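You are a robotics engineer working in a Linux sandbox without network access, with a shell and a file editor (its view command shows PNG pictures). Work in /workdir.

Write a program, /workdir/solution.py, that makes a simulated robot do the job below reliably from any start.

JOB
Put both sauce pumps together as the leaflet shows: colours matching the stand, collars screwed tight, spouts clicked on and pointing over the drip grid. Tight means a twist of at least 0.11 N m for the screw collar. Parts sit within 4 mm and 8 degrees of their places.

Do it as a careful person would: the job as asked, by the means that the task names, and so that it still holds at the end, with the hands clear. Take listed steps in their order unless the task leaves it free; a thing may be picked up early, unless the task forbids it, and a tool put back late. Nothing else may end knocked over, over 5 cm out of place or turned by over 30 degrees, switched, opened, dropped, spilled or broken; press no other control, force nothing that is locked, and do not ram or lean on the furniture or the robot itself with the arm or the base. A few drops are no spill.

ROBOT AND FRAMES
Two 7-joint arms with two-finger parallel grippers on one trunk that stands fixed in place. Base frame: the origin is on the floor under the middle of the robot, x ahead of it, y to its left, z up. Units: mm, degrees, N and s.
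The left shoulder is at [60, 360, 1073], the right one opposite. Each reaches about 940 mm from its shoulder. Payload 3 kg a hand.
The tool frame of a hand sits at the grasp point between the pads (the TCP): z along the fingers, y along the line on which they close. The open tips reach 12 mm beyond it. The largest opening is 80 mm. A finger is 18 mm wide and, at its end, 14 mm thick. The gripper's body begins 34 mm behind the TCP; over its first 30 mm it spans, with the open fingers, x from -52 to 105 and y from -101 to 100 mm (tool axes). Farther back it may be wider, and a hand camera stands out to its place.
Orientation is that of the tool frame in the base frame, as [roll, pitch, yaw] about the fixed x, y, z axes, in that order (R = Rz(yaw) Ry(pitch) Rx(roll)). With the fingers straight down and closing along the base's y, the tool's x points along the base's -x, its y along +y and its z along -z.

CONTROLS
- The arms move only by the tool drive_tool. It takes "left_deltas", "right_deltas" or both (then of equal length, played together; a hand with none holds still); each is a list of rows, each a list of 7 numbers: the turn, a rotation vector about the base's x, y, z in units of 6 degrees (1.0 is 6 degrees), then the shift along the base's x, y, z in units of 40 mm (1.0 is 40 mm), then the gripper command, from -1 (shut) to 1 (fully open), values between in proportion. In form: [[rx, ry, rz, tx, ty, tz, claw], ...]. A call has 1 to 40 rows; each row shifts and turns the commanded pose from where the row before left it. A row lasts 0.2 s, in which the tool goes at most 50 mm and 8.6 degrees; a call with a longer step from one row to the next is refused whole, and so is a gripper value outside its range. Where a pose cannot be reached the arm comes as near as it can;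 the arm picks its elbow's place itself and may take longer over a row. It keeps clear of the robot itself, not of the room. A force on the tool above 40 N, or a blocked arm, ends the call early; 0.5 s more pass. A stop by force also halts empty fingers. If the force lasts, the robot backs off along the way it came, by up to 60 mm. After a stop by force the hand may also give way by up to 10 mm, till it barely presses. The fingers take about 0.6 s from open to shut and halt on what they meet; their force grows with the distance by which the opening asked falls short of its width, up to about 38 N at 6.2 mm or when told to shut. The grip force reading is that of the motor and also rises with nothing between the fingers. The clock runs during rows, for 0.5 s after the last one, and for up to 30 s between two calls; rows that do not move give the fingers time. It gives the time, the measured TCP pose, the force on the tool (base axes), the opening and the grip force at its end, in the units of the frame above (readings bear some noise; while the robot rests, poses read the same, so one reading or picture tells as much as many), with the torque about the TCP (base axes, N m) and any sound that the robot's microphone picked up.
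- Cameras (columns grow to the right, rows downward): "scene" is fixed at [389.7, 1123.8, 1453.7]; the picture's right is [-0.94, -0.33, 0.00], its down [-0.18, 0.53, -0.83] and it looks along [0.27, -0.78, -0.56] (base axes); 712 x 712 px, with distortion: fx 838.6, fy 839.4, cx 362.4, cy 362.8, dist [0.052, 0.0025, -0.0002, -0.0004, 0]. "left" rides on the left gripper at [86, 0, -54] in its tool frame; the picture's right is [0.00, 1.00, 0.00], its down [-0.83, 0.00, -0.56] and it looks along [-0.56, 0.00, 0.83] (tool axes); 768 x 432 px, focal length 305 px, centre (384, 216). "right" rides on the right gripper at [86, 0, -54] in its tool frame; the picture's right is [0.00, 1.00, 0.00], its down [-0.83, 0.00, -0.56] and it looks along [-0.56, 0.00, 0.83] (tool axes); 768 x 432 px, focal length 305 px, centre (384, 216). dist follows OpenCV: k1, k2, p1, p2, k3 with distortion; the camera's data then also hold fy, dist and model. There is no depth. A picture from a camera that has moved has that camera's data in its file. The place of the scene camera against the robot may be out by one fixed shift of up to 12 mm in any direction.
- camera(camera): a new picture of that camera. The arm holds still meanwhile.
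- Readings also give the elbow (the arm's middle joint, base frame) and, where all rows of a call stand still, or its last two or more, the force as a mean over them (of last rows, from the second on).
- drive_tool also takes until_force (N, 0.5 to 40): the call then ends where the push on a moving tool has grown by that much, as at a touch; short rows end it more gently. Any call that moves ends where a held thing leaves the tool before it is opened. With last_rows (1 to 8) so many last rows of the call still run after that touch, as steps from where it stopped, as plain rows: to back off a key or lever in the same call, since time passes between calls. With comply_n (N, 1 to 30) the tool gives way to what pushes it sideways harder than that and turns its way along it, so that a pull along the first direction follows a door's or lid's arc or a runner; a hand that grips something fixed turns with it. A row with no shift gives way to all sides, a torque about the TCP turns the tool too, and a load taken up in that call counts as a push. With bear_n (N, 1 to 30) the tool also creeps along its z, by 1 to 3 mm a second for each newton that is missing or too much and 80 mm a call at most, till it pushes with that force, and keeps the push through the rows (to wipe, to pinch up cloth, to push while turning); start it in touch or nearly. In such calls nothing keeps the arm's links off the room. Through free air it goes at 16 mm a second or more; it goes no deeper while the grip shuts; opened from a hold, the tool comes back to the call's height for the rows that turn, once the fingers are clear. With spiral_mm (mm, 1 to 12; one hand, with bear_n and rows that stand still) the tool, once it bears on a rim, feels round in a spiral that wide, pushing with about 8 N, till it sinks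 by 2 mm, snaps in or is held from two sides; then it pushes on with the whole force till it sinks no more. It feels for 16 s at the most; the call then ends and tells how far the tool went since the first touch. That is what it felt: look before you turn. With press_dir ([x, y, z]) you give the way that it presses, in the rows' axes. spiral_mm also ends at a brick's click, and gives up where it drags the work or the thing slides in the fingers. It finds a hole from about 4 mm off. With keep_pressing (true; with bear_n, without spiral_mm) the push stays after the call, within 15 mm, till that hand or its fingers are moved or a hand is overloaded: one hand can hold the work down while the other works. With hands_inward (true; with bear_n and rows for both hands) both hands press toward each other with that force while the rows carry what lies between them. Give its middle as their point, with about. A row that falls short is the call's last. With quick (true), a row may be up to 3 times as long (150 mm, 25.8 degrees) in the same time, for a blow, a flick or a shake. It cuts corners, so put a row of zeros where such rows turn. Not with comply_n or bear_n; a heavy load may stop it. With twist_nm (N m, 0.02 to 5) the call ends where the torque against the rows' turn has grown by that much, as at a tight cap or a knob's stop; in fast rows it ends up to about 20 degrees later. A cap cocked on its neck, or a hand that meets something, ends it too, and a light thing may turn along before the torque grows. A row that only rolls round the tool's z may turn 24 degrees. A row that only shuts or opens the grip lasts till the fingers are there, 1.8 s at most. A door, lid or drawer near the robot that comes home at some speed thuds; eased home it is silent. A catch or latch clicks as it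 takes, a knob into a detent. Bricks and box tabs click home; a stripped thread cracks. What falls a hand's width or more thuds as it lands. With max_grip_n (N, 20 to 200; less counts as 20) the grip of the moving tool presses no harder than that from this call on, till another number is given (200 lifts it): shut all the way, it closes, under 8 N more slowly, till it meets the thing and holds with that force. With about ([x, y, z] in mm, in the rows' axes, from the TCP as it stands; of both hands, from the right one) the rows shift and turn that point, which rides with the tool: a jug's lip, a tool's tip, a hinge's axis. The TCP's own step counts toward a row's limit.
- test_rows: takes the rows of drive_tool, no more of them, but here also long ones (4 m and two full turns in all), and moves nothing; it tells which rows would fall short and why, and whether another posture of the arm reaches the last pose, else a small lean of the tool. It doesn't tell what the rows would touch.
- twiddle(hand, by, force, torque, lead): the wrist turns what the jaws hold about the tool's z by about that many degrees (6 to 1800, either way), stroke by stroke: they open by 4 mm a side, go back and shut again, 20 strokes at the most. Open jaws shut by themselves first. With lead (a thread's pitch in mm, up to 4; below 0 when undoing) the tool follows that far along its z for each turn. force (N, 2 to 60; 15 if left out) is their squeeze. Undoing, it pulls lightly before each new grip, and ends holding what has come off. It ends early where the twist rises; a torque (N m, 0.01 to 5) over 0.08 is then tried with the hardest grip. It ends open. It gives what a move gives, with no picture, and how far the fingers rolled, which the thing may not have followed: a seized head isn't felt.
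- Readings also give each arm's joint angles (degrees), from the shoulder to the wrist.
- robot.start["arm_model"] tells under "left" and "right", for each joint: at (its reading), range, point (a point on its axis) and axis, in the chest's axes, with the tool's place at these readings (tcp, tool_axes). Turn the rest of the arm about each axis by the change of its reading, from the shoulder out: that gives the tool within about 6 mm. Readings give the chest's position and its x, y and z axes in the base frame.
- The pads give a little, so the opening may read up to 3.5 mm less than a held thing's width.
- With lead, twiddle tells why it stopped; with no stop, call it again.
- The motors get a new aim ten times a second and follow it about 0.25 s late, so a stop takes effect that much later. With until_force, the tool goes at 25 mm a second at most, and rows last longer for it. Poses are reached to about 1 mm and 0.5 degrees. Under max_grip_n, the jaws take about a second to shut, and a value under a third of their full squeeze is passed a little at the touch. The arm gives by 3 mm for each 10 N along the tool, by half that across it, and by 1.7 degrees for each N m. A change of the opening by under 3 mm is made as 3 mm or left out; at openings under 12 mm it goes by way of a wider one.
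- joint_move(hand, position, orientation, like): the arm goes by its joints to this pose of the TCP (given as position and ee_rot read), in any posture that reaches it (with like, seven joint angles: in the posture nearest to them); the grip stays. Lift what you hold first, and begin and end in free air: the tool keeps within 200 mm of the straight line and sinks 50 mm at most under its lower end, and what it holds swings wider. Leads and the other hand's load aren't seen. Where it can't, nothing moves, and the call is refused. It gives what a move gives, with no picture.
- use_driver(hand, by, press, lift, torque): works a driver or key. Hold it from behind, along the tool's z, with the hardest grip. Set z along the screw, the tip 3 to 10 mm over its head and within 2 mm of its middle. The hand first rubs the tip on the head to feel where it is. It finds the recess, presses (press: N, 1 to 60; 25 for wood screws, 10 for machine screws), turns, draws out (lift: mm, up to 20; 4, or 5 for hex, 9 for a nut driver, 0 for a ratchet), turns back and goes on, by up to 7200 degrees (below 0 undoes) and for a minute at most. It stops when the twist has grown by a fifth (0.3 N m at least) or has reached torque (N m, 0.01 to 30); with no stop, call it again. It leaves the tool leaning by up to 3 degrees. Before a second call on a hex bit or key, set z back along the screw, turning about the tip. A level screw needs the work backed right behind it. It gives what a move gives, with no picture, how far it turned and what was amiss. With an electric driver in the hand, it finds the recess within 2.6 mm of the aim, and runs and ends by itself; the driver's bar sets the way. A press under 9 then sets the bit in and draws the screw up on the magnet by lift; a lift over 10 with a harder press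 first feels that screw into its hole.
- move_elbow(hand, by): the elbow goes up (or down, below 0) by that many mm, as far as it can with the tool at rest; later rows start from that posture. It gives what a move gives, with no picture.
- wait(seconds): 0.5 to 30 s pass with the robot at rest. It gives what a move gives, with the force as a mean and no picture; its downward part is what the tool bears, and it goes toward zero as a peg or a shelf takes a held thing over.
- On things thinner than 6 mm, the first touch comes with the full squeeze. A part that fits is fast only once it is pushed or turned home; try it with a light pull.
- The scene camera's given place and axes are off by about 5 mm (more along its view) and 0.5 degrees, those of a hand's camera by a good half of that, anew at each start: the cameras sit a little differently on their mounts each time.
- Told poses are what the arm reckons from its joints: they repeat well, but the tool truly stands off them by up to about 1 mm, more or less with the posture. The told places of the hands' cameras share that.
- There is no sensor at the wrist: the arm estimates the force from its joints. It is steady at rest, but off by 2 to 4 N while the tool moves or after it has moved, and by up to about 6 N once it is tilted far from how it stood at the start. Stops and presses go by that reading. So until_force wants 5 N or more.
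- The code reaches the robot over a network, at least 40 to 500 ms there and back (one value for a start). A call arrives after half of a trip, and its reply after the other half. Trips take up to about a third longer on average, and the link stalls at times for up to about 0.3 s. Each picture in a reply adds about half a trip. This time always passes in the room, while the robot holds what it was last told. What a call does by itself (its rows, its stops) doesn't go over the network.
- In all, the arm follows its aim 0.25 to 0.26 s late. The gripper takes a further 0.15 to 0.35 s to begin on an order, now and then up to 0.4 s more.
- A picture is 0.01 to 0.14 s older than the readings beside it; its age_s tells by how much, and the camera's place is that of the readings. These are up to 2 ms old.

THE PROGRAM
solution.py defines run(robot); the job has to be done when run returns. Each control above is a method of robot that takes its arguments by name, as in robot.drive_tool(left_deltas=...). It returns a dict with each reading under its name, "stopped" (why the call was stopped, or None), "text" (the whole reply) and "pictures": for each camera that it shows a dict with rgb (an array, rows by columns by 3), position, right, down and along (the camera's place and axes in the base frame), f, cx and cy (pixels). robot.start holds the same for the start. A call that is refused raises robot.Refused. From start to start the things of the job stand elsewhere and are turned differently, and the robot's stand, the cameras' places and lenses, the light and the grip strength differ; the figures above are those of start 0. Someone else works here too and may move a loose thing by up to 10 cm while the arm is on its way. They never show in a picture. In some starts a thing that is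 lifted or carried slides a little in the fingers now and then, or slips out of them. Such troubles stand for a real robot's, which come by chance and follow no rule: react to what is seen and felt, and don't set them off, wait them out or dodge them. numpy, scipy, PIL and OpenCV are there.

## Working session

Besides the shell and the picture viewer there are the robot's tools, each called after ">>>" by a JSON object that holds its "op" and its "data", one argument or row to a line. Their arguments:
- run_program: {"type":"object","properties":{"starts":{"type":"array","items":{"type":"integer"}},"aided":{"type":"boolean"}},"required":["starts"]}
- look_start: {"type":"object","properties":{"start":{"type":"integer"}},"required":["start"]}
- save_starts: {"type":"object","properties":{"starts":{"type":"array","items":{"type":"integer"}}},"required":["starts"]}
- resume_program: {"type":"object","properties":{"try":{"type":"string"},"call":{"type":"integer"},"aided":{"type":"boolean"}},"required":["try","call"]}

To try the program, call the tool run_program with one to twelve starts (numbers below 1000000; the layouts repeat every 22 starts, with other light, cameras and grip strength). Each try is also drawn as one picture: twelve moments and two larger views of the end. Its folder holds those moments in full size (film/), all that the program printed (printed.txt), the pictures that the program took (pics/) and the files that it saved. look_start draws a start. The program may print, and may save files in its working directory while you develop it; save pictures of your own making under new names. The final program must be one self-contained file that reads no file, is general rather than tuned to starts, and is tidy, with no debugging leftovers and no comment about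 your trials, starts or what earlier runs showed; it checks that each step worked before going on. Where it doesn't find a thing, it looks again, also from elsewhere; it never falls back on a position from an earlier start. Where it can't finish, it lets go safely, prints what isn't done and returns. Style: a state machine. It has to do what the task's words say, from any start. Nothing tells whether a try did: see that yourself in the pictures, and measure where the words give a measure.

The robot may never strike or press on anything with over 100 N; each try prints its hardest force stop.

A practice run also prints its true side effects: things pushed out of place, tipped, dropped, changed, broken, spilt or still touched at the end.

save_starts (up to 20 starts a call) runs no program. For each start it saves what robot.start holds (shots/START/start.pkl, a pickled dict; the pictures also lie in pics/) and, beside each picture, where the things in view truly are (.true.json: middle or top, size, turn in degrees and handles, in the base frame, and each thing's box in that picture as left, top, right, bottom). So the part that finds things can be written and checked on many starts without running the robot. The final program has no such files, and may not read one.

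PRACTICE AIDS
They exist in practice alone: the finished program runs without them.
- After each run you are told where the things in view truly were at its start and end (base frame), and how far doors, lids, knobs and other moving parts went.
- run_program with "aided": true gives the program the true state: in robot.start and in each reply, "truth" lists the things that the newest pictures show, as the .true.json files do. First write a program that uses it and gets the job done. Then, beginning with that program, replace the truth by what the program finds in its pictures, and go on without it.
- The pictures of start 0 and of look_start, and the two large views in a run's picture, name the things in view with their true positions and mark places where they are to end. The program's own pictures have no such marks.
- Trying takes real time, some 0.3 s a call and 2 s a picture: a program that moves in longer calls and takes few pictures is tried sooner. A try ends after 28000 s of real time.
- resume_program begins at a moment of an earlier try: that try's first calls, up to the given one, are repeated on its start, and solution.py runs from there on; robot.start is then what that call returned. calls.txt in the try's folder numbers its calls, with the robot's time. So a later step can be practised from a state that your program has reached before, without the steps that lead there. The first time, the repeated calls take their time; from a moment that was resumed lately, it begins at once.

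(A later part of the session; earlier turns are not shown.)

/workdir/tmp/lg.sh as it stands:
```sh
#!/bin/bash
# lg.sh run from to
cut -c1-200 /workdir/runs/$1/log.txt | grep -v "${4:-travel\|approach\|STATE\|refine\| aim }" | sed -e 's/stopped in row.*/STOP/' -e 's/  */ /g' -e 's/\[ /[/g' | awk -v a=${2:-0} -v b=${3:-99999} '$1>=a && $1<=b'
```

>>> {"op": "run_program", "data": {
  "starts": [260,282,304,244,245,246,247,248,249,250,251,252]
}}

```text
start 260: the program ran to its end; ended at 1233 s after 627 calls; force stops 0; side effects: none; picture: runs/026_start260/film.png
truly, at the start (base frame, mm): pump stand middle [792.0, 158.0, 765.0], turned -177.0 degrees; sesame oil jar middle [961.0, 306.0, 790.0], turned 99.0 degrees; pump barrel middle [819.0, 376.0, 767.0], turned -72.0 degrees; valve ball middle [781.0, 507.0, 755.0], turned 160.0 degrees; pump spring middle [579.0, 480.0, 757.0], turned 18.0 degrees; pump plunger middle [745.0, 418.0, 779.0], turned -119.0 degrees; soy sauce jar middle [840.0, -177.0, 793.0], turned -29.0 degrees; pump barrel middle [806.0, -18.0, 766.0], turned 11.0 degrees; valve ball middle [597.0, -47.0, 755.0], turned 95.0 degrees; pump spring middle [664.0, -99.0, 765.0], turned 111.0 degrees; pump plunger middle [732.0, -298.0, 779.0], turned -47.0 degrees; screw collar middle [637.0, 468.0, 757.0], turned 19.0 degrees; sesame oil spout middle [748.0, 632.0, 753.0], turned 157.0 degrees; screw collar middle [694.0, -36.0, 757.0], turned 69.0 degrees; soy sauce spout middle [640.0, -219.0, 759.0], turned 109.0 degrees; pump rack middle [759.0, -168.0, 782.0], turned -82.0 degrees
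truly, at the end (base frame, mm): pump stand middle [792.0, 158.0, 765.0], turned -177.0 degrees; sesame oil jar middle [840.0, 140.0, 793.0], turned 3.0 degrees; pump barrel middle [841.0, 140.0, 813.0], turned 3.0 degrees; pump plunger middle [841.0, 141.0, 876.0], turned -67.0 degrees; soy sauce jar middle [747.0, 135.0, 793.0], turned 1.0 degrees; pump barrel middle [747.0, 135.0, 813.0], turned 2.0 degrees; pump plunger middle [746.0, 136.0, 876.0], turned 26.0 degrees; screw collar middle [841.0, 140.0, 861.0], turned 168.0 degrees; sesame oil spout middle [841.0, 169.0, 907.0], turned -179.0 degrees; screw collar middle [747.0, 135.0, 861.0], turned -159.0 degrees; soy sauce spout middle [743.0, 164.0, 908.0], turned -177.0 degrees
Setback: the barrel slipped out of the fingers
Both pumps are put together.

start 282: the program ran to its end; ended at 1179 s after 588 calls; force stops 0; side effects: none; picture: runs/026_start282/film.png
truly, at the start (base frame, mm): pump stand middle [792.0, 158.0, 765.0], turned -177.0 degrees; sesame oil jar middle [961.0, 306.0, 790.0], turned 99.0 degrees; pump barrel middle [819.0, 376.0, 767.0], turned -72.0 degrees; valve ball middle [781.0, 507.0, 755.0], turned 160.0 degrees; pump spring middle [579.0, 480.0, 757.0], turned 18.0 degrees; pump plunger middle [745.0, 418.0, 779.0], turned -119.0 degrees; soy sauce jar middle [840.0, -177.0, 793.0], turned -29.0 degrees; pump barrel middle [806.0, -18.0, 766.0], turned 11.0 degrees; valve ball middle [597.0, -47.0, 755.0], turned 95.0 degrees; pump spring middle [664.0, -99.0, 765.0], turned 111.0 degrees; pump plunger middle [732.0, -298.0, 779.0], turned -47.0 degrees; screw collar middle [637.0, 468.0, 757.0], turned 19.0 degrees; sesame oil spout middle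 [748.0, 632.0, 753.0], turned 157.0 degrees; screw collar middle [694.0, -36.0, 757.0], turned 69.0 degrees; soy sauce spout middle [640.0, -219.0, 759.0], turned 109.0 degrees
truly, at the end (base frame, mm): pump stand middle [792.0, 158.0, 765.0], turned -177.0 degrees; sesame oil jar middle [839.0, 141.0, 793.0], turned 2.0 degrees; pump barrel middle [839.0, 142.0, 813.0], turned 2.0 degrees; pump plunger middle [838.0, 142.0, 876.0], turned -43.0 degrees; soy sauce jar middle [747.0, 135.0, 793.0], turned 1.0 degrees; pump barrel middle [747.0, 135.0, 813.0], turned 2.0 degrees; pump plunger middle [746.0, 136.0, 876.0], turned -156.0 degrees; screw collar middle [839.0, 142.0, 861.0], turned -1.0 degrees; sesame oil spout middle [836.0, 170.0, 908.0], turned -179.0 degrees; screw collar middle [747.0, 135.0, 861.0], turned 111.0 degrees; soy sauce spout middle [743.0, 164.0, 908.0], turned -178.0 degrees
Both pumps are put together.

start 304: the program ran to its end; ended at 1158 s after 583 calls; force stops 0; side effects: none; picture: runs/026_start304/film.png
truly, at the start (base frame, mm): pump stand middle [792.0, 158.0, 765.0], turned -177.0 degrees; sesame oil jar middle [961.0, 306.0, 790.0], turned 99.0 degrees; pump barrel middle [819.0, 376.0, 767.0], turned -72.0 degrees; valve ball middle [781.0, 507.0, 755.0], turned 160.0 degrees; pump spring middle [579.0, 480.0, 757.0], turned 18.0 degrees; pump plunger middle [745.0, 418.0, 779.0], turned -119.0 degrees; soy sauce jar middle [840.0, -178.0, 793.0], turned -29.0 degrees; pump barrel middle [806.0, -18.0, 766.0], turned 11.0 degrees; valve ball middle [597.0, -47.0, 755.0], turned 95.0 degrees; pump spring middle [664.0, -99.0, 765.0], turned 111.0 degrees; pump plunger middle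 [732.0, -299.0, 779.0], turned -47.0 degrees; screw collar middle [637.0, 467.0, 757.0], turned 19.0 degrees; sesame oil spout middle [749.0, 632.0, 753.0], turned 157.0 degrees; screw collar middle [694.0, -36.0, 757.0], turned 69.0 degrees; soy sauce spout middle [640.0, -219.0, 759.0], turned 109.0 degrees; pump rack middle [768.0, 459.0, 782.0], turned -89.0 degrees
truly, at the end (base frame, mm): pump stand middle [792.0, 158.0, 765.0], turned -177.0 degrees; sesame oil jar middle [839.0, 141.0, 793.0], turned 1.0 degrees; pump barrel middle [839.0, 141.0, 813.0], turned 2.0 degrees; pump plunger middle [839.0, 142.0, 876.0], turned -7.0 degrees; soy sauce jar middle [747.0, 135.0, 793.0], turned 1.0 degrees; pump barrel middle [747.0, 135.0, 813.0], turned 2.0 degrees; pump plunger middle [746.0, 135.0, 876.0], turned 125.0 degrees; screw collar middle [839.0, 141.0, 861.0], turned 45.0 degrees; sesame oil spout middle [839.0, 170.0, 908.0], turned -179.0 degrees; screw collar middle [747.0, 135.0, 861.0], turned -58.0 degrees; soy sauce spout middle [745.0, 163.0, 908.0], turned -179.0 degrees
Both pumps are put together.

start 244: the program ran to its end; ended at 1122 s after 558 calls; force stops 0; side effects: none; picture: runs/026_start244/film.png
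truly, at the start (base frame, mm): pump stand middle [685.0, 231.0, 765.0], turned 104.0 degrees; sesame oil jar middle [906.0, 657.0, 793.0], turned -145.0 degrees; pump barrel middle [896.0, 360.0, 793.0], turned -104.0 degrees; valve ball middle [790.0, 444.0, 755.0], turned -21.0 degrees; pump spring middle [699.0, 493.0, 765.0], turned -11.0 degrees; pump plunger middle [725.0, 404.0, 779.0], turned 149.0 degrees; soy sauce jar middle [847.0, -235.0, 793.0], turned 28.0 degrees; pump barrel middle [847.0, 49.0, 766.0], turned -22.0 degrees; valve ball middle [771.0, -54.0, 755.0], turned 73.0 degrees; pump spring middle [776.0, -143.0, 765.0], turned 132.0 degrees; pump plunger middle [725.0, -25.0, 779.0], turned 127.0 degrees; screw collar middle [629.0, 449.0, 757.0], turned -46.0 degrees; sesame oil spout middle [828.0, 515.0, 759.0], turned 36.0 degrees; screw collar middle [669.0, 3.0, 757.0], turned 147.0 degrees; soy sauce spout middle [642.0, -231.0, 753.0], turned -164.0 degrees; pump rack middle [764.0, 530.0, 782.0], turned -96.0 degrees
truly, at the end (base frame, mm): pump stand middle [685.0, 231.0, 765.0], turned 104.0 degrees; sesame oil jar middle [676.0, 181.0, 793.0], turned -79.0 degrees; pump barrel middle [676.0, 181.0, 813.0], turned 102.0 degrees; pump plunger middle [677.0, 182.0, 876.0], turned 84.0 degrees; soy sauce jar middle [654.0, 271.0, 793.0], turned 101.0 degrees; pump barrel middle [654.0, 271.0, 813.0], turned -78.0 degrees; pump plunger middle [655.0, 271.0, 876.0], turned -165.0 degrees; screw collar middle [676.0, 181.0, 861.0], turned 158.0 degrees; sesame oil spout middle [704.0, 188.0, 907.0], turned 103.0 degrees; screw collar middle [654.0, 271.0, 861.0], turned -135.0 degrees; soy sauce spout middle [682.0, 278.0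, 907.0], turned 101.0 degrees
Both pumps are put together.

start 245: the program ran to its end; ended at 1287 s after 569 calls; force stops 0; side effects: none; picture: runs/026_start245/film.png
truly, at the start (base frame, mm): pump stand middle [760.0, 269.0, 765.0], turned 170.0 degrees; sesame oil jar middle [847.0, 660.0, 793.0], turned -122.0 degrees; pump barrel middle [822.0, 419.0, 767.0], turned -2.0 degrees; valve ball middle [707.0, 459.0, 755.0], turned 74.0 degrees; pump spring middle [584.0, 437.0, 757.0], turned 11.0 degrees; pump plunger middle [677.0, 406.0, 779.0], turned 81.0 degrees; soy sauce jar middle [920.0, -168.0, 792.0], turned 41.0 degrees; pump barrel middle [826.0, 98.0, 767.0], turned 164.0 degrees; valve ball middle [596.0, -52.0, 755.0], turned -180.0 degrees; pump spring middle [756.0, 28.0, 765.0], turned -116.0 degrees; pump plunger middle [761.0, 111.0, 779.0], turned 109.0 degrees; screw collar middle [615.0, 592.0, 757.0], turned -51.0 degrees; sesame oil spout middle [679.0, 561.0, 759.0], turned 163.0 degrees; screw collar middle [649.0, 26.0, 757.0], turned 74.0 degrees; soy sauce spout middle [684.0, -159.0, 759.0], turned -107.0 degrees; pump rack middle [750.0, -28.0, 782.0], turned -93.0 degrees
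truly, at the end (base frame, mm): pump stand middle [760.0, 269.0, 765.0], turned 170.0 degrees; sesame oil jar middle [801.0, 242.0, 793.0], turned 170.0 degrees; pump barrel middle [801.0, 242.0, 813.0], turned -9.0 degrees; pump plunger middle [712.0, 258.0, 876.0], turned -17.0 degrees; soy sauce jar middle [711.0, 257.0, 793.0], turned -11.0 degrees; pump barrel middle [711.0, 257.0, 813.0], turned -10.0 degrees; pump plunger middle [802.0, 243.0, 876.0], turned 44.0 degrees; screw collar middle [801.0, 242.0, 861.0], turned -78.0 degrees; sesame oil spout middle [806.0, 271.0, 907.0], turned 171.0 degrees; screw collar middle [711.0, 257.0, 861.0], turned -103.0 degrees; soy sauce spout middle [717.0, 285.0, 908.0], turned 172.0 degrees
Both pumps are put together.

start 246: the program ran to its end; ended at 1104 s after 539 calls; force stops 0; side effects: none; picture: runs/026_start246/film.png
truly, at the start (base frame, mm): pump stand middle [715.0, 203.0, 765.0], turned 179.0 degrees; sesame oil jar middle [821.0, 557.0, 793.0], turned 147.0 degrees; pump barrel middle [849.0, 376.0, 766.0], turned -170.0 degrees; valve ball middle [607.0, 613.0, 755.0], turned -37.0 degrees; pump spring middle [692.0, 687.0, 748.0], turned -178.0 degrees; pump plunger middle [608.0, 504.0, 779.0], turned 127.0 degrees; soy sauce jar middle [919.0, -270.0, 789.0], turned 127.0 degrees; pump barrel middle [818.0, -39.0, 767.0], turned -105.0 degrees; valve ball middle [653.0, -177.0, 755.0], turned -172.0 degrees; pump spring middle [629.0, 10.0, 765.0], turned 23.0 degrees; pump plunger middle [712.0, -51.0, 779.0], turned 36.0 degrees; screw collar middle [708.0, 531.0, 757.0], turned 121.0 degrees; sesame oil spout middle [641.0, 369.0, 756.0], turned -116.0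 degrees; screw collar middle [783.0, -139.0, 757.0], turned 103.0 degrees; soy sauce spout middle [713.0, 32.0, 753.0], turned -54.0 degrees; pump rack middle [771.0, -108.0, 782.0], turned -81.0 degrees
truly, at the end (base frame, mm): pump stand middle [715.0, 203.0, 765.0], turned 179.0 degrees; sesame oil jar middle [761.0, 182.0, 793.0], turned 177.0 degrees; pump barrel middle [760.0, 182.0, 813.0], turned -3.0 degrees; pump plunger middle [759.0, 182.0, 876.0], turned 61.0 degrees; soy sauce jar middle [669.0, 183.0, 793.0], turned 177.0 degrees; pump barrel middle [669.0, 183.0, 813.0], turned -3.0 degrees; pump plunger middle [670.0, 184.0, 876.0], turned -12.0 degrees; screw collar middle [760.0, 182.0, 861.0], turned -74.0 degrees; sesame oil spout middle [759.0, 209.0, 908.0], turned 177.0 degrees; screw collar middle [669.0, 183.0, 861.0], turned 34.0 degrees; soy sauce spout middle [672.0, 212.0, 907.0], turned 177.0 degrees
Both pumps are put together.

start 247: the program ran to its end; ended at 1236 s after 614 calls; force stops 0; side effects: none; picture: runs/026_start247/film.png
truly, at the start (base frame, mm): pump stand middle [749.0, 163.0, 765.0], turned 146.0 degrees; sesame oil jar middle [952.0, 541.0, 789.0], turned 166.0 degrees; pump barrel middle [809.0, 337.0, 767.0], turned -6.0 degrees; valve ball middle [621.0, 541.0, 755.0], turned 149.0 degrees; pump spring middle [748.0, 420.0, 765.0], turned 107.0 degrees; pump plunger middle [786.0, 440.0, 779.0], turned -85.0 degrees; soy sauce jar middle [857.0, -329.0, 789.0], turned -64.0 degrees; pump barrel middle [812.0, -33.0, 767.0], turned 17.0 degrees; valve ball middle [771.0, -110.0, 755.0], turned 160.0 degrees; pump spring middle [602.0, -134.0, 765.0], turned 180.0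 degrees; pump plunger middle [736.0, 33.0, 747.0], turned 5.0 degrees; screw collar middle [635.0, 358.0, 757.0], turned 45.0 degrees; sesame oil spout middle [638.0, 603.0, 759.0], turned -96.0 degrees; screw collar middle [592.0, -17.0, 754.0], turned -165.0 degrees; soy sauce spout middle [696.0, -183.0, 759.0], turned 37.0 degrees; pump rack middle [753.0, 458.0, 782.0], turned -91.0 degrees
truly, at the end (base frame, mm): pump stand middle [749.0, 163.0, 765.0], turned 146.0 degrees; sesame oil jar middle [776.0, 120.0, 793.0], turned 144.0 degrees; pump barrel middle [700.0, 172.0, 813.0], turned -34.0 degrees; pump plunger middle [776.0, 121.0, 876.0], turned -173.0 degrees; soy sauce jar middle [700.0, 172.0, 793.0], turned -36.0 degrees; pump barrel middle [776.0, 120.0, 813.0], turned -35.0 degrees; pump plunger middle [701.0, 172.0, 876.0], turned 111.0 degrees; screw collar middle [776.0, 120.0, 861.0], turned -143.0 degrees; sesame oil spout middle [793.0, 145.0, 907.0], turned 144.0 degrees; screw collar middle [700.0, 172.0, 861.0], turned -167.0 degrees; soy sauce spout middle [716.0, 195.0, 908.0], turned 146.0 degrees
Setback: the soy sauce jar is no longer where it was
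Both pumps are put together.

start 248: the program ran to its end; ended at 1524 s after 786 calls; force stops 0; side effects: none; picture: runs/026_start248/film.png
truly, at the start (base frame, mm): pump stand middle [787.0, 174.0, 765.0], turned 87.0 degrees; sesame oil jar middle [907.0, 596.0, 793.0], turned -11.0 degrees; pump barrel middle [833.0, 413.0, 774.0], turned -64.0 degrees; valve ball middle [637.0, 365.0, 755.0], turned 154.0 degrees; pump spring middle [616.0, 480.0, 765.0], turned 109.0 degrees; pump plunger middle [618.0, 305.0, 771.0], turned 55.0 degrees; soy sauce jar middle [884.0, -311.0, 790.0], turned 140.0 degrees; pump barrel middle [864.0, -17.0, 767.0], turned 5.0 degrees; valve ball middle [634.0, 4.0, 755.0], turned -82.0 degrees; pump spring middle [739.0, -252.0, 765.0], turned -27.0 degrees; pump plunger middle [605.0, -174.0, 779.0], turned -79.0 degrees; screw collar middle [759.0, 331.0, 755.0], turned 178.0 degrees; sesame oil spout middle [714.0, 591.0, 759.0], turned -18.0 degrees; screw collar middle [719.0, -65.0, 757.0], turned -3.0 degrees; soy sauce spout middle [690.0, 15.0, 759.0], turned -143.0 degrees; pump rack middle [751.0, -135.0, 782.0], turned -90.0 degrees
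truly, at the end (base frame, mm): pump stand middle [787.0, 174.0, 765.0], turned 87.0 degrees; sesame oil jar middle [765.0, 129.0, 793.0], turned -95.0 degrees; pump barrel middle [765.0, 130.0, 813.0], turned -95.0 degrees; pump plunger middle [765.0, 129.0, 876.0], turned -41.0 degrees; soy sauce jar middle [769.0, 222.0, 793.0], turned 86.0 degrees; pump barrel middle [769.0, 222.0, 813.0], turned -94.0 degrees; pump plunger middle [770.0, 222.0, 876.0], turned -58.0 degrees; screw collar middle [769.0, 222.0, 861.0], turned 116.0 degrees; sesame oil spout middle [793.0, 126.0, 908.0], turned 86.0 degrees; screw collar middle [765.0, 130.0, 861.0], turned -95.0 degrees; soy sauce spout middle [797.0, 219.0, 908.0], turned 87.0 degrees
Setback: the soy sauce jar is no longer where it was
Setback: the barrel did not go in
Setback: the barrel did not go in
Setback: the collar did not go in
Setback: the stand is no longer where it was
Both pumps are put together.

start 249: the program ran to its end; ended at 1120 s after 584 calls; force stops 0; side effects: none; picture: runs/026_start249/film.png
truly, at the start (base frame, mm): pump stand middle [737.0, 153.0, 765.0], turned 176.0 degrees; sesame oil jar middle [840.0, 337.0, 790.0], turned -66.0 degrees; pump barrel middle [847.0, 558.0, 767.0], turned -60.0 degrees; valve ball middle [589.0, 477.0, 755.0], turned 42.0 degrees; pump spring middle [754.0, 550.0, 765.0], turned 161.0 degrees; pump plunger middle [625.0, 462.0, 779.0], turned -23.0 degrees; soy sauce jar middle [819.0, -269.0, 789.0], turned -83.0 degrees; pump barrel middle [839.0, -129.0, 767.0], turned 66.0 degrees; valve ball middle [712.0, -115.0, 755.0], turned -72.0 degrees; pump spring middle [740.0, 36.0, 765.0], turned -137.0 degrees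; pump plunger middle [696.0, 36.0, 779.0], turned 170.0 degrees; screw collar middle [615.0, 358.0, 755.0], turned -122.0 degrees; sesame oil spout middle [713.0, 478.0, 759.0], turned -173.0 degrees; screw collar middle [589.0, 49.0, 754.0], turned 7.0 degrees; soy sauce spout middle [660.0, -89.0, 759.0], turned -1.0 degrees; pump rack middle [733.0, 510.0, 782.0], turned -91.0 degrees
truly, at the end (base frame, mm): pump stand middle [737.0, 153.0, 765.0], turned 176.0 degrees; sesame oil jar middle [781.0, 130.0, 793.0], turned -6.0 degrees; pump barrel middle [689.0, 136.0, 813.0], turned -5.0 degrees; pump plunger middle [782.0, 130.0, 876.0], turned 17.0 degrees; soy sauce jar middle [689.0, 137.0, 793.0], turned -6.0 degrees; pump barrel middle [781.0, 130.0, 813.0], turned -5.0 degrees; pump plunger middle [689.0, 138.0, 876.0], turned -46.0 degrees; screw collar middle [781.0, 130.0, 861.0], turned -74.0 degrees; sesame oil spout middle [785.0, 157.0, 908.0], turned 175.0 degrees; screw collar middle [689.0, 136.0, 861.0], turned 74.0 degrees; soy sauce spout middle [691.0, 166.0, 907.0], turned 174.0 degrees; pump rack middle [733.0, 510.0, 782.0], turned -91.0 degrees
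Setback: the sesame oil spout is no longer where it was
Both pumps are put together.

start 250: the program ran to its end; ended at 1318 s after 584 calls; force stops 0; side effects: none; picture: runs/026_start250/film.png
truly, at the start (base frame, mm): pump stand middle [735.0, 157.0, 765.0], turned -165.0 degrees; sesame oil jar middle [819.0, 461.0, 793.0], turned -35.0 degrees; pump barrel middle [911.0, 295.0, 793.0], turned 1.0 degrees; valve ball middle [586.0, 481.0, 747.0], turned 134.0 degrees; pump spring middle [651.0, 443.0, 765.0], turned -108.0 degrees; pump plunger middle [707.0, 554.0, 779.0], turned 99.0 degrees; soy sauce jar middle [853.0, -326.0, 790.0], turned -127.0 degrees; pump barrel middle [793.0, -19.0, 766.0], turned -29.0 degrees; valve ball middle [679.0, -290.0, 755.0], turned 148.0 degrees; pump spring middle [774.0, -125.0, 765.0], turned 115.0 degrees; pump plunger middle [589.0, -202.0, 779.0], turned -76.0 degrees; screw collar middle [588.0, 381.0, 756.0], turned -109.0 degrees; sesame oil spout middle [632.0, 319.0, 759.0], turned 77.0 degrees; screw collar middle [627.0, -80.0, 757.0], turned 80.0 degrees; soy sauce spout middle [702.0, -5.0, 756.0], turned 50.0 degrees; pump rack middle [755.0, -151.0, 782.0], turned -93.0 degrees
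truly, at the end (base frame, mm): pump stand middle [735.0, 157.0, 765.0], turned -165.0 degrees; sesame oil jar middle [784.0, 148.0, 793.0], turned 13.0 degrees; pump barrel middle [784.0, 149.0, 813.0], turned 13.0 degrees; pump plunger middle [783.0, 149.0, 876.0], turned -166.0 degrees; soy sauce jar middle [695.0, 126.0, 793.0], turned 13.0 degrees; pump barrel middle [694.0, 127.0, 813.0], turned 13.0 degrees; pump plunger middle [693.0, 127.0, 876.0], turned 9.0 degrees; screw collar middle [694.0, 127.0, 861.0], turned -68.0 degrees; sesame oil spout middle [775.0, 176.0, 908.0], turned -165.0 degrees; screw collar middle [784.0, 149.0, 861.0], turned 64.0 degrees; soy sauce spout middle [686.0, 154.0, 908.0], turned -165.0 degrees
Setback: the barrel was not gripped as planned
Both pumps are put together.

start 251: the program ran to its end; ended at 1341 s after 708 calls; force stops 0; side effects: none; picture: runs/026_start251/film.png
truly, at the start (base frame, mm): pump stand middle [726.0, 208.0, 765.0], turned 173.0 degrees; sesame oil jar middle [842.0, 599.0, 793.0], turned 99.0 degrees; pump barrel middle [812.0, 408.0, 793.0], turned 5.0 degrees; valve ball middle [754.0, 456.0, 755.0], turned -15.0 degrees; pump spring middle [609.0, 538.0, 765.0], turned 103.0 degrees; pump plunger middle [579.0, 627.0, 747.0], turned -106.0 degrees; soy sauce jar middle [921.0, -237.0, 793.0], turned -53.0 degrees; pump barrel middle [874.0, -101.0, 767.0], turned -28.0 degrees; valve ball middle [626.0, 27.0, 755.0], turned 108.0 degrees; pump spring middle [646.0, -81.0, 765.0], turned 158.0 degrees; pump plunger middle [747.0, -179.0, 779.0], turned 5.0 degrees; screw collar middle [658.0, 491.0, 757.0], turned -10.0 degrees; sesame oil spout middle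 [711.0, 580.0, 759.0], turned -108.0 degrees; screw collar middle [785.0, -255.0, 755.0], turned -55.0 degrees; soy sauce spout middle [697.0, -13.0, 759.0], turned -157.0 degrees; pump rack middle [787.0, -101.0, 782.0], turned -90.0 degrees
truly, at the end (base frame, mm): pump stand middle [726.0, 208.0, 765.0], turned 173.0 degrees; sesame oil jar middle [771.0, 182.0, 793.0], turned 173.0 degrees; pump barrel middle [771.0, 182.0, 813.0], turned -7.0 degrees; pump plunger middle [679.0, 193.0, 876.0], turned 77.0 degrees; soy sauce jar middle [678.0, 193.0, 793.0], turned -9.0 degrees; pump barrel middle [678.0, 193.0, 813.0], turned -8.0 degrees; pump plunger middle [771.0, 183.0, 876.0], turned 115.0 degrees; screw collar middle [771.0, 182.0, 861.0], turned 175.0 degrees; sesame oil spout middle [773.0, 212.0, 907.0], turned 175.0 degrees; screw collar middle [678.0, 193.0, 861.0], turned 78.0 degrees; soy sauce spout middle [683.0, 220.0, 908.0], turned 173.0 degrees
Setback: the left arm was stopped on its way
Setback: the spring slipped out of the fingers
Setback: the left arm was stopped on its way
Setback: the sesame oil spout slipped out of the fingers
Both pumps are put together.

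start 252: the program ran to its end; ended at 1199 s after 609 calls; force stops 0; side effects: none; picture: runs/026_start252/film.png
truly, at the start (base frame, mm): pump stand middle [760.0, 217.0, 765.0], turned -7.0 degrees; sesame oil jar middle [890.0, 385.0, 793.0], turned -14.0 degrees; pump barrel middle [807.0, 664.0, 766.0], turned -146.0 degrees; valve ball middle [737.0, 304.0, 747.0], turned -111.0 degrees; pump spring middle [669.0, 463.0, 765.0], turned -38.0 degrees; pump plunger middle [781.0, 510.0, 779.0], turned -136.0 degrees; soy sauce jar middle [885.0, -190.0, 793.0], turned -88.0 degrees; pump barrel middle [899.0, -269.0, 793.0], turned -82.0 degrees; valve ball middle [705.0, 45.0, 747.0], turned -155.0 degrees; pump spring middle [741.0, -241.0, 765.0], turned 33.0 degrees; pump plunger middle [677.0, -253.0, 779.0], turned 65.0 degrees; screw collar middle [610.0, 422.0, 757.0], turned -110.0 degrees; sesame oil spout middle [689.0, 575.0, 759.0], turned 6.0 degrees; screw collar middle [624.0, -122.0, 757.0], turned -12.0 degrees; soy sauce spout middle [636.0, 59.0, 754.0], turned -153.0 degrees; pump rack middle [782.0, -108.0, 782.0], turned -88.0 degrees
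truly, at the end (base frame, mm): pump stand middle [760.0, 217.0, 765.0], turned -7.0 degrees; sesame oil jar middle [717.0, 242.0, 793.0], turned -9.0 degrees; pump barrel middle [807.0, 232.0, 813.0], turned -7.0 degrees; pump plunger middle [716.0, 241.0, 876.0], turned -136.0 degrees; soy sauce jar middle [807.0, 232.0, 793.0], turned -8.0 degrees; pump barrel middle [717.0, 242.0, 813.0], turned -8.0 degrees; pump plunger middle [807.0, 231.0, 876.0], turned 73.0 degrees; screw collar middle [717.0, 242.0, 861.0], turned 10.0 degrees; sesame oil spout middle [711.0, 214.0, 908.0], turned -8.0 degrees; screw collar middle [807.0, 232.0, 861.0], turned 132.0 degrees; soy sauce spout middle [803.0, 203.0, 907.0], turned -7.0 degrees; pump rack middle [746.0, 528.0, 782.0], turned -90.0 degrees
Setback: the sesame oil spout slipped out of the fingers
Both pumps are put together.
```

```bash
cd /workdir; grep twiddle runs/026_start282/log.txt | sed -e 's/  */ /g' | cut -c1-170 | sed -n '1,3p;34,60p'; for s in 248 250; do echo "== $s"; grep -n -B6 SETBACK runs/026_start$s/log.txt | grep -v "STATE\|^--" | cut -d- -f2- | sed -e 's/  */ /g' -e 's/\[ /[/g' -e 's/stopped in row.*/STOP/' | cut -c1-170; done
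```

```text
588 #380 twiddle [-0.9 -0.5 0.9] 3.45 [ 13.1 64. 5.7 46.5 -5.7 66.2 -18.5] 55.60 ['fingers rolled: 40.0', 'strokes: 1']
598 #382 twiddle [0.3 0.6 0.4] 3.10 [ 13.1 65.1 5.5 44.5 -5.4 67.5 -18.2] 54.60 ['fingers rolled: 40.0', 'strokes: 1']
607 #384 twiddle [-1.2 0.7 0.8] 3.18 [ 12.9 64.2 5.8 46.3 -5.2 66.6 -18.6] 55.30 ['fingers rolled: 40.0', 'strokes: 1']
992 #490 twiddle [-2.2 1. -1.8] 0.22 [ 6.2 44. 15.2 83.8 -12.9 53.7 -53.1] 54.60 ['fingers rolled: 120.0', 'strokes: 2']
1008 #492 twiddle [-2.3 0.8 0.4] 0.14 [ 6.2 43.9 15.2 83.7 -12.9 54. -52.7] 54.20 ['fingers rolled: 120.0', 'strokes: 2']
1024 #495 twiddle [-1.4 -0.8 0.2] 0.22 [ 6.3 44.1 15.3 83.3 -13.1 54.1 -52.7] 54.20 ['fingers rolled: 120.0', 'strokes: 2']
1039 #497 twiddle [-1.3 -1.2 -0.8] 0.20 [ 6.1 44.3 15.5 83.1 -13.1 54.3 -53.3] 54.20 ['fingers rolled: 120.0', 'strokes: 2']
1060 #499 twiddle [-0.9 -0.8 -0.7] 0.10 [21.3 43.2 -4. 83.3 3.3 53.4 46.7] 54.90 ['fingers rolled: 2.0', 'strokes: 2', 'stopped: the twist at the wrist rose to the torque
== 248
191 #101 plan soy sauce jar@[642.2 -57.5 793. ] T0.0 left 0.01 [0. 0. 74.] 0.00 0.00 False 71.00 None
200 #103 travel right [430.5 -649.3 1030.1] 865.00 [-30.2 -10.5 -7.5 136.8 -1.9 53.6 -6.4] 1.41 None
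204 #104 travel left [642.7 -57. 939.2] 865.00 [37.8 37.5 -2.9 83.6 2.1 59.1 -115.6] 1.05 None
204 #105 -> soy sauce jar@[642.7 -58.5 793. ] T0.0 0.76 1.00 <39>
207 #107 -> soy sauce jar@[642.7 -58.5 793. ] T0.0 0.07 1.00 <40>
113:207 #107 SETBACK the soy sauce jar is no longer where it was
358 #190 load barrel@[766.1 126.1 825.5] T0.1 24.40 <63>
358 #190 track [788.5 172. 740.1] 86.92 70 0.65
359 #191 approach [0.5 0.4 0.4] [1.1 1. 0. ] None
360 #192 touch [766.7 126.1 868.3] [0.2 1.9 0.2]
361 #193 touch [766.7 126.1 868.3] [-0.2 2. 0.6]
361 #193 inserted 3.47 [-0.2 2. 0.6] STOP
199:363 #194 SETBACK the barrel did not go in
443 #237 load barrel@[766.6 126.7 826.3] T0.3 24.40 <75>
443 #237 track [788.2 172.4 741.4] 86.65 66 0.82
444 #238 approach [0.3 -0.4 -0.5] [-0.3 -0.1 1.3] None
446 #239 touch [766.4 125.8 868.7] [-0.3 0.7 1.3]
447 #240 touch [766.2 125.9 868.7] [-0.3 1.1 1.2]
447 #240 inserted 2.58 [-0.3 1.1 1.2] STOP
243:448 #241 SETBACK the barrel did not go in
1117 #607 load collar@[764.3 222.3 925.6] T0.1 36.10 <163>
1117 #607 track [784.2 174. 739.9] 85.58 487 0.49
1118 #608 approach [0.3 0.2 0.1] [0.7 0.1 1.1] None
1123 #611 touch [767.5 225.4 883.3] [2.4 -0.1 0.6]
1124 #612 touch [767.8 225.4 883.2] [1.3 0.7 1.1]
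1124 #612 inserted 2.70 [1.3 0.7 1.1] STOP
630:1127 #613 SETBACK the collar did not go in
1185 #644 closed 36.30 36.60
1185 #645 load collar@[642.9 -79.5 757. ] T0.2 36.30 <172>
1192 #648 travel left [767.8 226.3 975.3] 865.00 [10.6 36. 0.2 80.5 0. 63.7 -154.6] 0.40 None
1192 #649 load collar@[767.6 226.3 966.6] T0.1 36.30 <173>
1192 #649 track [785.3 172.9 738.4] 86.02 1040 0.35
664:1192 #649 SETBACK the stand is no longer where it was
== 250
284 #134 -> barrel@[791.5 -19. 766.6] T71.2 0.84 0.62 <46>
287 #136 -> barrel@[791.5 -19.1 766.6] T71.2 0.74 0.88 <47>
290 #137 approach [0.2 0.3 -0.2] [-2. 1.1 3.7] None
291 #138 approach [0.6 -0.2 -0.9] [-4.5 0.9 2. ] None
293 #139 approach [-0.4 -0.4 0.4] [-3. 0.9 3.2] None
295 #140 closed 31.10 26
149:300 #143 SETBACK the barrel was not gripped as planned
```

```bash
cd /workdir && bash tmp/lg.sh 026_start248 215 560 "travel\|approach\|STATE\|refine\| aim \| load \|-> " | cut -c1-150; echo ...;  bash tmp/lg.sh 026_start248 560 1240 "travel\|approach\|STATE\|refine\| aim \| load \|-> \|twiddle\|plan\|lean\|closed\|touch" | cut -c1-150 | awk '$1>1040 || /inspect|bore/ || NR%3==0'
```

```text
232 #118 found soy sauce jar@[638.1 -114.9 793. ] T0.0 0.65 0.35
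232 #118 plan soy sauce jar@[638.1 -114.9 793. ] T0.0 left 0.01 [0. 0. 74.] 0.00 0.00 False 71.00 None
257 #128 closed 55.80 56
262 #133 track [788.7 172.6 740.4] 86.67 445 0.76
265 #135 track [789.2 172.8 740.7] 86.83 439 0.71
267 #137 track [789.1 173. 740.9] 86.78 435 0.66
272 #139 touch [771.7 221.4 822.3] [1.2 0.7 1.6]
273 #140 touch [772.1 221.3 822.1] [1. 0.7 1.7]
273 #140 inserted -0.92 [1. 0.7 1.7] STOP
283 #149 track [788.4 173. 740. ] 86.84 1276 0.64
283 #149 inspect soy sauce jar@[770.4 220.9 791.9] T1.0 0.64 [0.5 1.3 6.8] -0.02 <51> <52>
283 #149 plan barrel@[831.1 413.4 775.3] T88.4 left 7.09 [0. 0. 101.4] 75.00 16.67 False 41.00 [710. -155.4 752.3]
303 #157 closed 25.10 26
318 #166 put down [0. 0.6 -0.4] [1.6 1. 2.3] STOP
322 #169 plan barrel@[666.1 -129.4 767.6] T73.5 left 1.16 [0. 0. 104.6] 45.00 28.46 False 41.00 None
343 #179 closed 24.40 26
352 #186 track [787.7 172.1 740. ] 86.66 51 0.88
356 #188 track [788.2 171.8 739.4] 87.21 71 0.80
358 #190 track [788.5 172. 740.1] 86.92 70 0.65
360 #192 touch [766.7 126.1 868.3] [0.2 1.9 0.2]
361 #193 touch [766.7 126.1 868.3] [-0.2 2. 0.6]
361 #193 inserted 3.47 [-0.2 2. 0.6] STOP
363 #194 SETBACK the barrel did not go in
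378 #203 put down [0.8 -0.7 -0.4] [1.7 0.9 2.3] STOP
404 #216 found barrel@[671.1 -131. 767.7] T73.1 0.75 0.40
404 #216 plan barrel@[671.1 -131. 767.7] T73.1 left 1.16 [0. 0. 104.6] 45.00 28.08 False 41.00 None
428 #226 closed 24.40 26
437 #233 track [787.9 172. 740. ] 86.63 50 0.88
441 #235 track [788.1 172.3 740.6] 86.97 73 0.83
443 #237 track [788.2 172.4 741.4] 86.65 66 0.82
446 #239 touch [766.4 125.8 868.7] [-0.3 0.7 1.3]
447 #240 touch [766.2 125.9 868.7] [-0.3 1.1 1.2]
447 #240 inserted 2.58 [-0.3 1.1 1.2] STOP
448 #241 SETBACK the barrel did not go in
463 #250 put down [-0. -1.1 -0.1] [1.6 0.9 1.5] STOP
488 #263 found barrel@[670.4 -131.6 767.8] T73.0 0.78 0.41
488 #263 plan barrel@[670.4 -131.6 767.8] T73.0 left 1.16 [0. 0. 104.6] 45.00 27.99 False 41.00 None
513 #273 closed 24.40 26
522 #280 track [788.2 172.3 740. ] 86.71 50 0.88
526 #282 track [787.9 171.6 740.1] 86.94 83 0.72
528 #284 track [788.1 172.4 741.7] 86.70 66 0.79
530 #286 touch [765.7 127.7 868.8] [-0.4 0.6 -0.3]
531 #287 touch [766.2 127.7 868.7] [-0.3 1. -1.1]
531 #287 inserted 2.00 [-0.3 1. -1.1] STOP
542 #295 track [787. 174.5 738.4] 86.19 1458 0.53
542 #295 inspect barrel@[765.6 129.1 812.1] T2.9 0.64 [-2.8 -3.4 20.7] -0.04 <88> <89>
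542 #295 plan barrel@[864.2 -16.9 767.7] T73.2 left 16.20 [9.3 1. 6. ] 120.00 47.21 False 16.00 [622. -104.6 752.3]
559 #304 closed 7.30 9
...
599 #332 refused 2 [36. 49.5 4.5 63.6 -7.8 50.7 -167.1] [10.9 48.9 8.1 69.6 34.6 72.4 -55. ]
615 #341 track [787.2 173.4 741.6] 87.01 256 0.72
634 #356 inspect barrel@[769.6 223. 810.5] T3.6 0.59 [-1.2 -4.2 18.3] 1.78 <101> <102>
660 #373 track [789.8 172.7 741.2] 87.17 862 0.62
670 #381 bore ball 0.62 <109>
697 #398 track [787.6 175.9 740.7] 87.12 466 0.54
706 #406 bore ball 0.69 <116>
732 #423 track [786. 170.9 740.3] 87.14 519 0.64
742 #431 bore spring 1.30 <123>
768 #449 track [786.7 174.3 740.1] 87.24 377 0.60
773 #453 track [786.8 174.8 741.1] 86.99 341 0.71
788 #461 bore spring 1.59 <130>
811 #478 track [788.6 176.5 740.8] 86.94 445 0.72
825 #488 inspect plunger@[764.3 130.6 873.6] T5.2 0.67 [1.7 -0.5 104.1] -0.10 <137> <138>
854 #510 track [788.7 175.9 741. ] 86.85 643 0.68
870 #521 inspect plunger@[768.1 223.4 873.7] T4.2 0.72 [1.6 1. 103.7] 1.13 <145> <146>
898 #538 track [785.4 172.1 741.8] 87.09 701 0.74
917 #553 track [785.8 173.9 737.9] 86.55 1965 0.52
917 #553 inspect barrel@[764.8 129.3 811.7] T4.3 0.68 [-2.6 -4.6 20.9] 0.52 <153> <154>
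917 #553 inspect collar@[763.5 130.1 867.2] T1.4 0.65 [1.1 -0.5 120. ] 30.32 <153> <154>
920 #555 track [785. 174.1 739.2] 86.51 950 0.65
1087 #587 track [785.6 173.7 738.2] 86.44 1936 0.53
1087 #587 inspect barrel@[762.8 129.7 809.9] T1.4 0.63 [-0.6 0.2 18.7] 1.38 <156> <157>
1087 #587 inspect collar@[762.9 130. 859.9] T1.2 0.64 [1. -0.3 112.3] 1.39 <156> <157>
1112 #603 track [784.1 172.9 739.5] 85.89 463 0.58
1115 #605 track [784.2 173.3 739.6] 85.66 490 0.52
1117 #607 track [784.2 174. 739.9] 85.58 487 0.49
1124 #612 inserted 2.70 [1.3 0.7 1.1] STOP
1127 #613 SETBACK the collar did not go in
1140 #620 put down [0.4 0.3 -0.4] [0.6 0.7 1.1] STOP
1167 #634 found collar@[644.2 -81.1 757.4] T0.0 0.79 0.56
1192 #649 track [785.3 172.9 738.4] 86.02 1040 0.35
1192 #649 SETBACK the stand is no longer where it was
1205 #657 track [786.5 173. 737.9] 86.56 4081 0.54
1214 #659 track [788.4 171.8 739.5] 86.75 1002 0.66
1216 #661 track [788.7 171.9 740.2] 86.85 1000 0.67
1219 #663 track [788.8 171.7 740.4] 86.93 964 0.66
1226 #668 inserted -1.13 [2.1 0.2 6.4] None
1237 #677 track [787.9 171.9 737.7] 87.24 2011 0.56
1237 #677 inspect barrel@[771.3 221.8 807.6] T3.1 0.61 [0.6 -2.7 17. ] 0.30 <181> <182>
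1237 #677 inspect collar@[769.9 223. 866.9] T1.7 0.65 [4. 0.5 119.9] -90.51 <181> <182>
```

```bash
cd /workdir && for f in runs/02[456]_*/log.txt; do echo "${f:5:12} $(grep furniture $f | cut -d' ' -f4- | sed -e 's/array//g; s/  */ /g' | tr '\n' ' ') $(grep ' track ' $f | awk '{s+=$NF;n++} END{printf "%.2f", s/n}')"; done; head -16 runs/026_start248/log.txt | cut -c1-120
```

```text
024_start220 [0.76, 0.79, 0.78] [([-1. , 1.3, -6.4]), ([ 0.6, -1.5, -2.9])]  0.74
024_start221 [0.77, 0.79, 0.8] [([ 3.9, -0. , -3.2]), ([ 2.3, -1.8, -4. ])]  0.80
024_start222 [0.78, 0.79, 0.78] [([-1.3, 1.4, -0.3]), ([1.3, 0.8, 3. ])]  0.74
024_start223 [0.78, 0.74, 0.8] [([-0.3, 2.7, 0.3]), ([ 1.5, -3.6, -0.3])]  0.73
024_start224 [0.8, 0.77, 0.8] [([ 0.6, -2.7, 2.9]), ([2. , 0.8, 0.5])]  0.72
024_start225 [0.74, 0.8, 0.76] [([ 0.4, -1.1, -8. ]), ([2.3, 1.9, 2.2])]  0.72
024_start226 [0.79, 0.77, 0.84] [([ 1.2, -2.6, -4.7]), ([ 0.4, -0.5, -4.2])]  0.77
024_start227 [0.77, 0.71, 0.77] [([ 1.2, 2.2, -2.3]), ([-0.3, -2.1, -1.8])]  0.70
024_start228 [0.77, 0.7, 0.77] [([1.5, 1.2, 4.5]), ([-1.8, 0.3, -0.2])]  0.71
024_start229 [0.76, 0.72, 0.76] [([ 0. , -0.1, -8.7]), ([ 1.9, -1.9, -1.7])]  0.76
024_start230 [0.24, 0.78, 0.72] [([-3.8, 3.8, -2.4]), ([ 0.8, 0.1, -1.2])] [0.71, 0.8, 0.78] [([ -2. , 3.5, -10.6]), ([ 1.4, 0.1, -1.3])]  0.78
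024_start231 [0.76, 0.76, 0.76] [([-2. , 2.3, 6.1]), ([ 0.8, -0.4, -0.6])]  0.74
025_start232 [0.79, 0.76, 0.81] [([-0.8, -0.2, -1.5]), ([ 1.8, 3.7, -1.5])]  0.75
025_start233 [0.77, 0.74, 0.79] [([ 2.1, -1.6, -10.1]), ([ 2.1, 0.3, -0.8])]  0.76
025_start234 [0.79, 0.76, 0.38] [([-1.1, 3.6, 0.5]), ([-0.2, -3.9, -2.7])] [0.81, 0.79, 0.85] [([-1.4, 3.8, 1. ]), ([-0.2, -5. , -2.9])]  0.79
025_start235 [0.77, 0.77, 0.82] [([-1.7, -0.9, -1.3]), ([1.2, 0.1, 0.3])]  0.76
025_start236 [0.79, 0.75, 0.76] [([ 2.1, -1.7, -5.7]), ([ 0.4, -0.6, -1.5])]  0.77
025_start237 [0.82, 0.76, 0.84] [([-0.2, 1. , -2.8]), ([ 2.5, -0.9, -6.3])]  0.79
025_start238 [0.81, 0.76, 0.83] [([ 0.3, 4.8, -3.1]), ([0.4, 1.4, 0.4])]  0.76
025_start239 [0.8, 0.8, 0.83] [([4.7, 1.4, 2.2]), ([ 1.6, -0.4, -1.1])]  0.79
025_start240 [0.75, 0.76, 0.78] [([ 0.8, 3.8, -5.5]), ([-0.7, -0.6, 6.1])]  0.74
025_start241 [0.78, 0.75, 0.78] [([0.9, 2.7, 1.7]), ([-0.9, 0.5, -1.7])]  0.73
025_start242 [0.75, 0.8, 0.78] [([ 3.4, -2.9, -3. ]), ([ 0.8, 3.7, -0.5])]  0.73
025_start243 [0.76, 0.78, 0.79] [([ 3.3, 2.4, -3.8]), ([-3.5, 0.5, -1.4])]  0.77
026_start244 [0.77, 0.79, 0.79] [([ 2.9, -0.6, -2.8]), ([0.2, 1.5, 3.2])]  0.74
026_start245 [0.79, 0.76, 0.8] [([ 3.8, 1. , -4.9]), ([-1.2, 0.1, -2.6])]  0.76
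026_start246 [0.82, 0.79, 0.84] [([-1.8, 3.9, -3.6]), ([ 1.1, -1.1, -4.6])]  0.79
026_start247 [0.79, 0.8, 0.8] [([-0.7, 2.7, 0.8]), ([-2.4, -0.2, -7.8])]  0.77
026_start248 [0.71, 0.62, 0.63] [([ 0.5, -1.6, 1.7]), ([ 2.4, 2.7, -2.2])]  0.65
026_start249 [0.78, 0.76, 0.81] [([ 0.2, 1.4, -3.7]), ([-0.2, -1.6, 4.1])]  0.79
026_start250 [0.78, 0.77, 0.82] [([-0.3, 2. , 1.5]), ([-1.5, -2.3, -2.1])]  0.77
026_start251 [0.77, 0.76, 0.8] [([-0.4, 1.5, 1.5]), ([-2.9, 0.2, -0.3])]  0.73
026_start252 [0.76, 0.78, 0.81] [([3.2, 1.8, 5.1]), ([-1.6, 4.3, 1.1])]  0.76
026_start260 [0.79, 0.76, 0.82] [([-0.4, 0.2, -1.3]), ([-0.2, -0.5, 4.5])]  0.77
026_start282 [0.74, 0.75, 0.8] [([-1.9, -0.2, -4.8]), ([ 2.2, -1.1, -2.3])]  0.75
026_start304 [0.78, 0.76, 0.81] [([ 2.9, 0. , -1.6]), ([ 0.3, -2.8, -4.7])]  0.75
0 #0 STATE survey sesame oil jar
2 #1   travel left [ 429.8  650.9 1030. ] 865.00 [-30.  -10.4  -8.  136.7  -1.6  53.7  -7. ] 1.66 None
4 #2   travel right [620.2 100.  999.5] 865.00 [35.8 35.8  4.9 77.4 -3.1 67.  40.8] 0.20 None
6 #4   travel right [ 619.9  -99.4 1000. ] 865.00 [ 23.4  15.9   1.7 108.3  -0.5  55.8  25.1] 1.26 None
8 #6   travel right [ 620.4 -300.3  999.6] 865.00 [ 11.1   7.2  -5.2 120.5   0.9  52.3   5.3] 4.86 None
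11 #8   travel right [ 769.5 -250.5  999.5] 865.00 [ 9.1 34.2 -0.4 80.   0.  65.8  8.6] 0.99 None
13 #10   travel right [ 739.7    0.6 1000. ] 865.00 [26.3 47.7  2.9 57.  -2.5 75.3 28.8] 0.76 None
16 #12   travel right [699.8  79.1 999.5] 865.00 [ 59.7  62.4 -57.2  50.3  48.2  85.9 109.2] 2.04 None
18 #14   travel right [ 750.1 -100.4 1000.6] 865.00 [ 32.3  39.7 -17.   72.4  11.6  69.6 105.2] 0.25 None
24 #16   travel right [ 749.8 -290.3 1000.5] 865.00 [  1.8  29.2   4.9  88.   -2.6  62.9 -82.8] 1.04 None
26 #18   travel right [ 740.1  -59.3 1001. ] 865.00 [ 26.   40.2  -3.2  69.8   2.2  70.2 -67. ] 0.71 None
29 #20   travel right [ 759.7 -120.2 1000.2] 865.00 [  21.9   39.2   -4.3   71.6    2.9   69.3 -162.4] 1.62 None
34 #22   travel right [ 429.6 -650.8 1029.9] 865.00 [-29.3 -10.4  -8.8 136.6  -1.9  53.9  -6.8] 2.46 None
36 #23   travel left [ 620.2  700.1 1000. ] 865.00 [-31.2  22.2  -0.1  98.8   0.2  59.  -31.4] 1.06 None
38 #25   travel left [770.3 619.7 999.7] 865.00 [-21.4  43.6   2.   64.2  -1.4  72.3 -19.7] 1.51 None
40 #27   travel left [ 769.5  379.7 1000.6] 865.00 [ 1.4 32.5 -3.9 82.7  2.2 64.9 -3. ] 0.40 None
```

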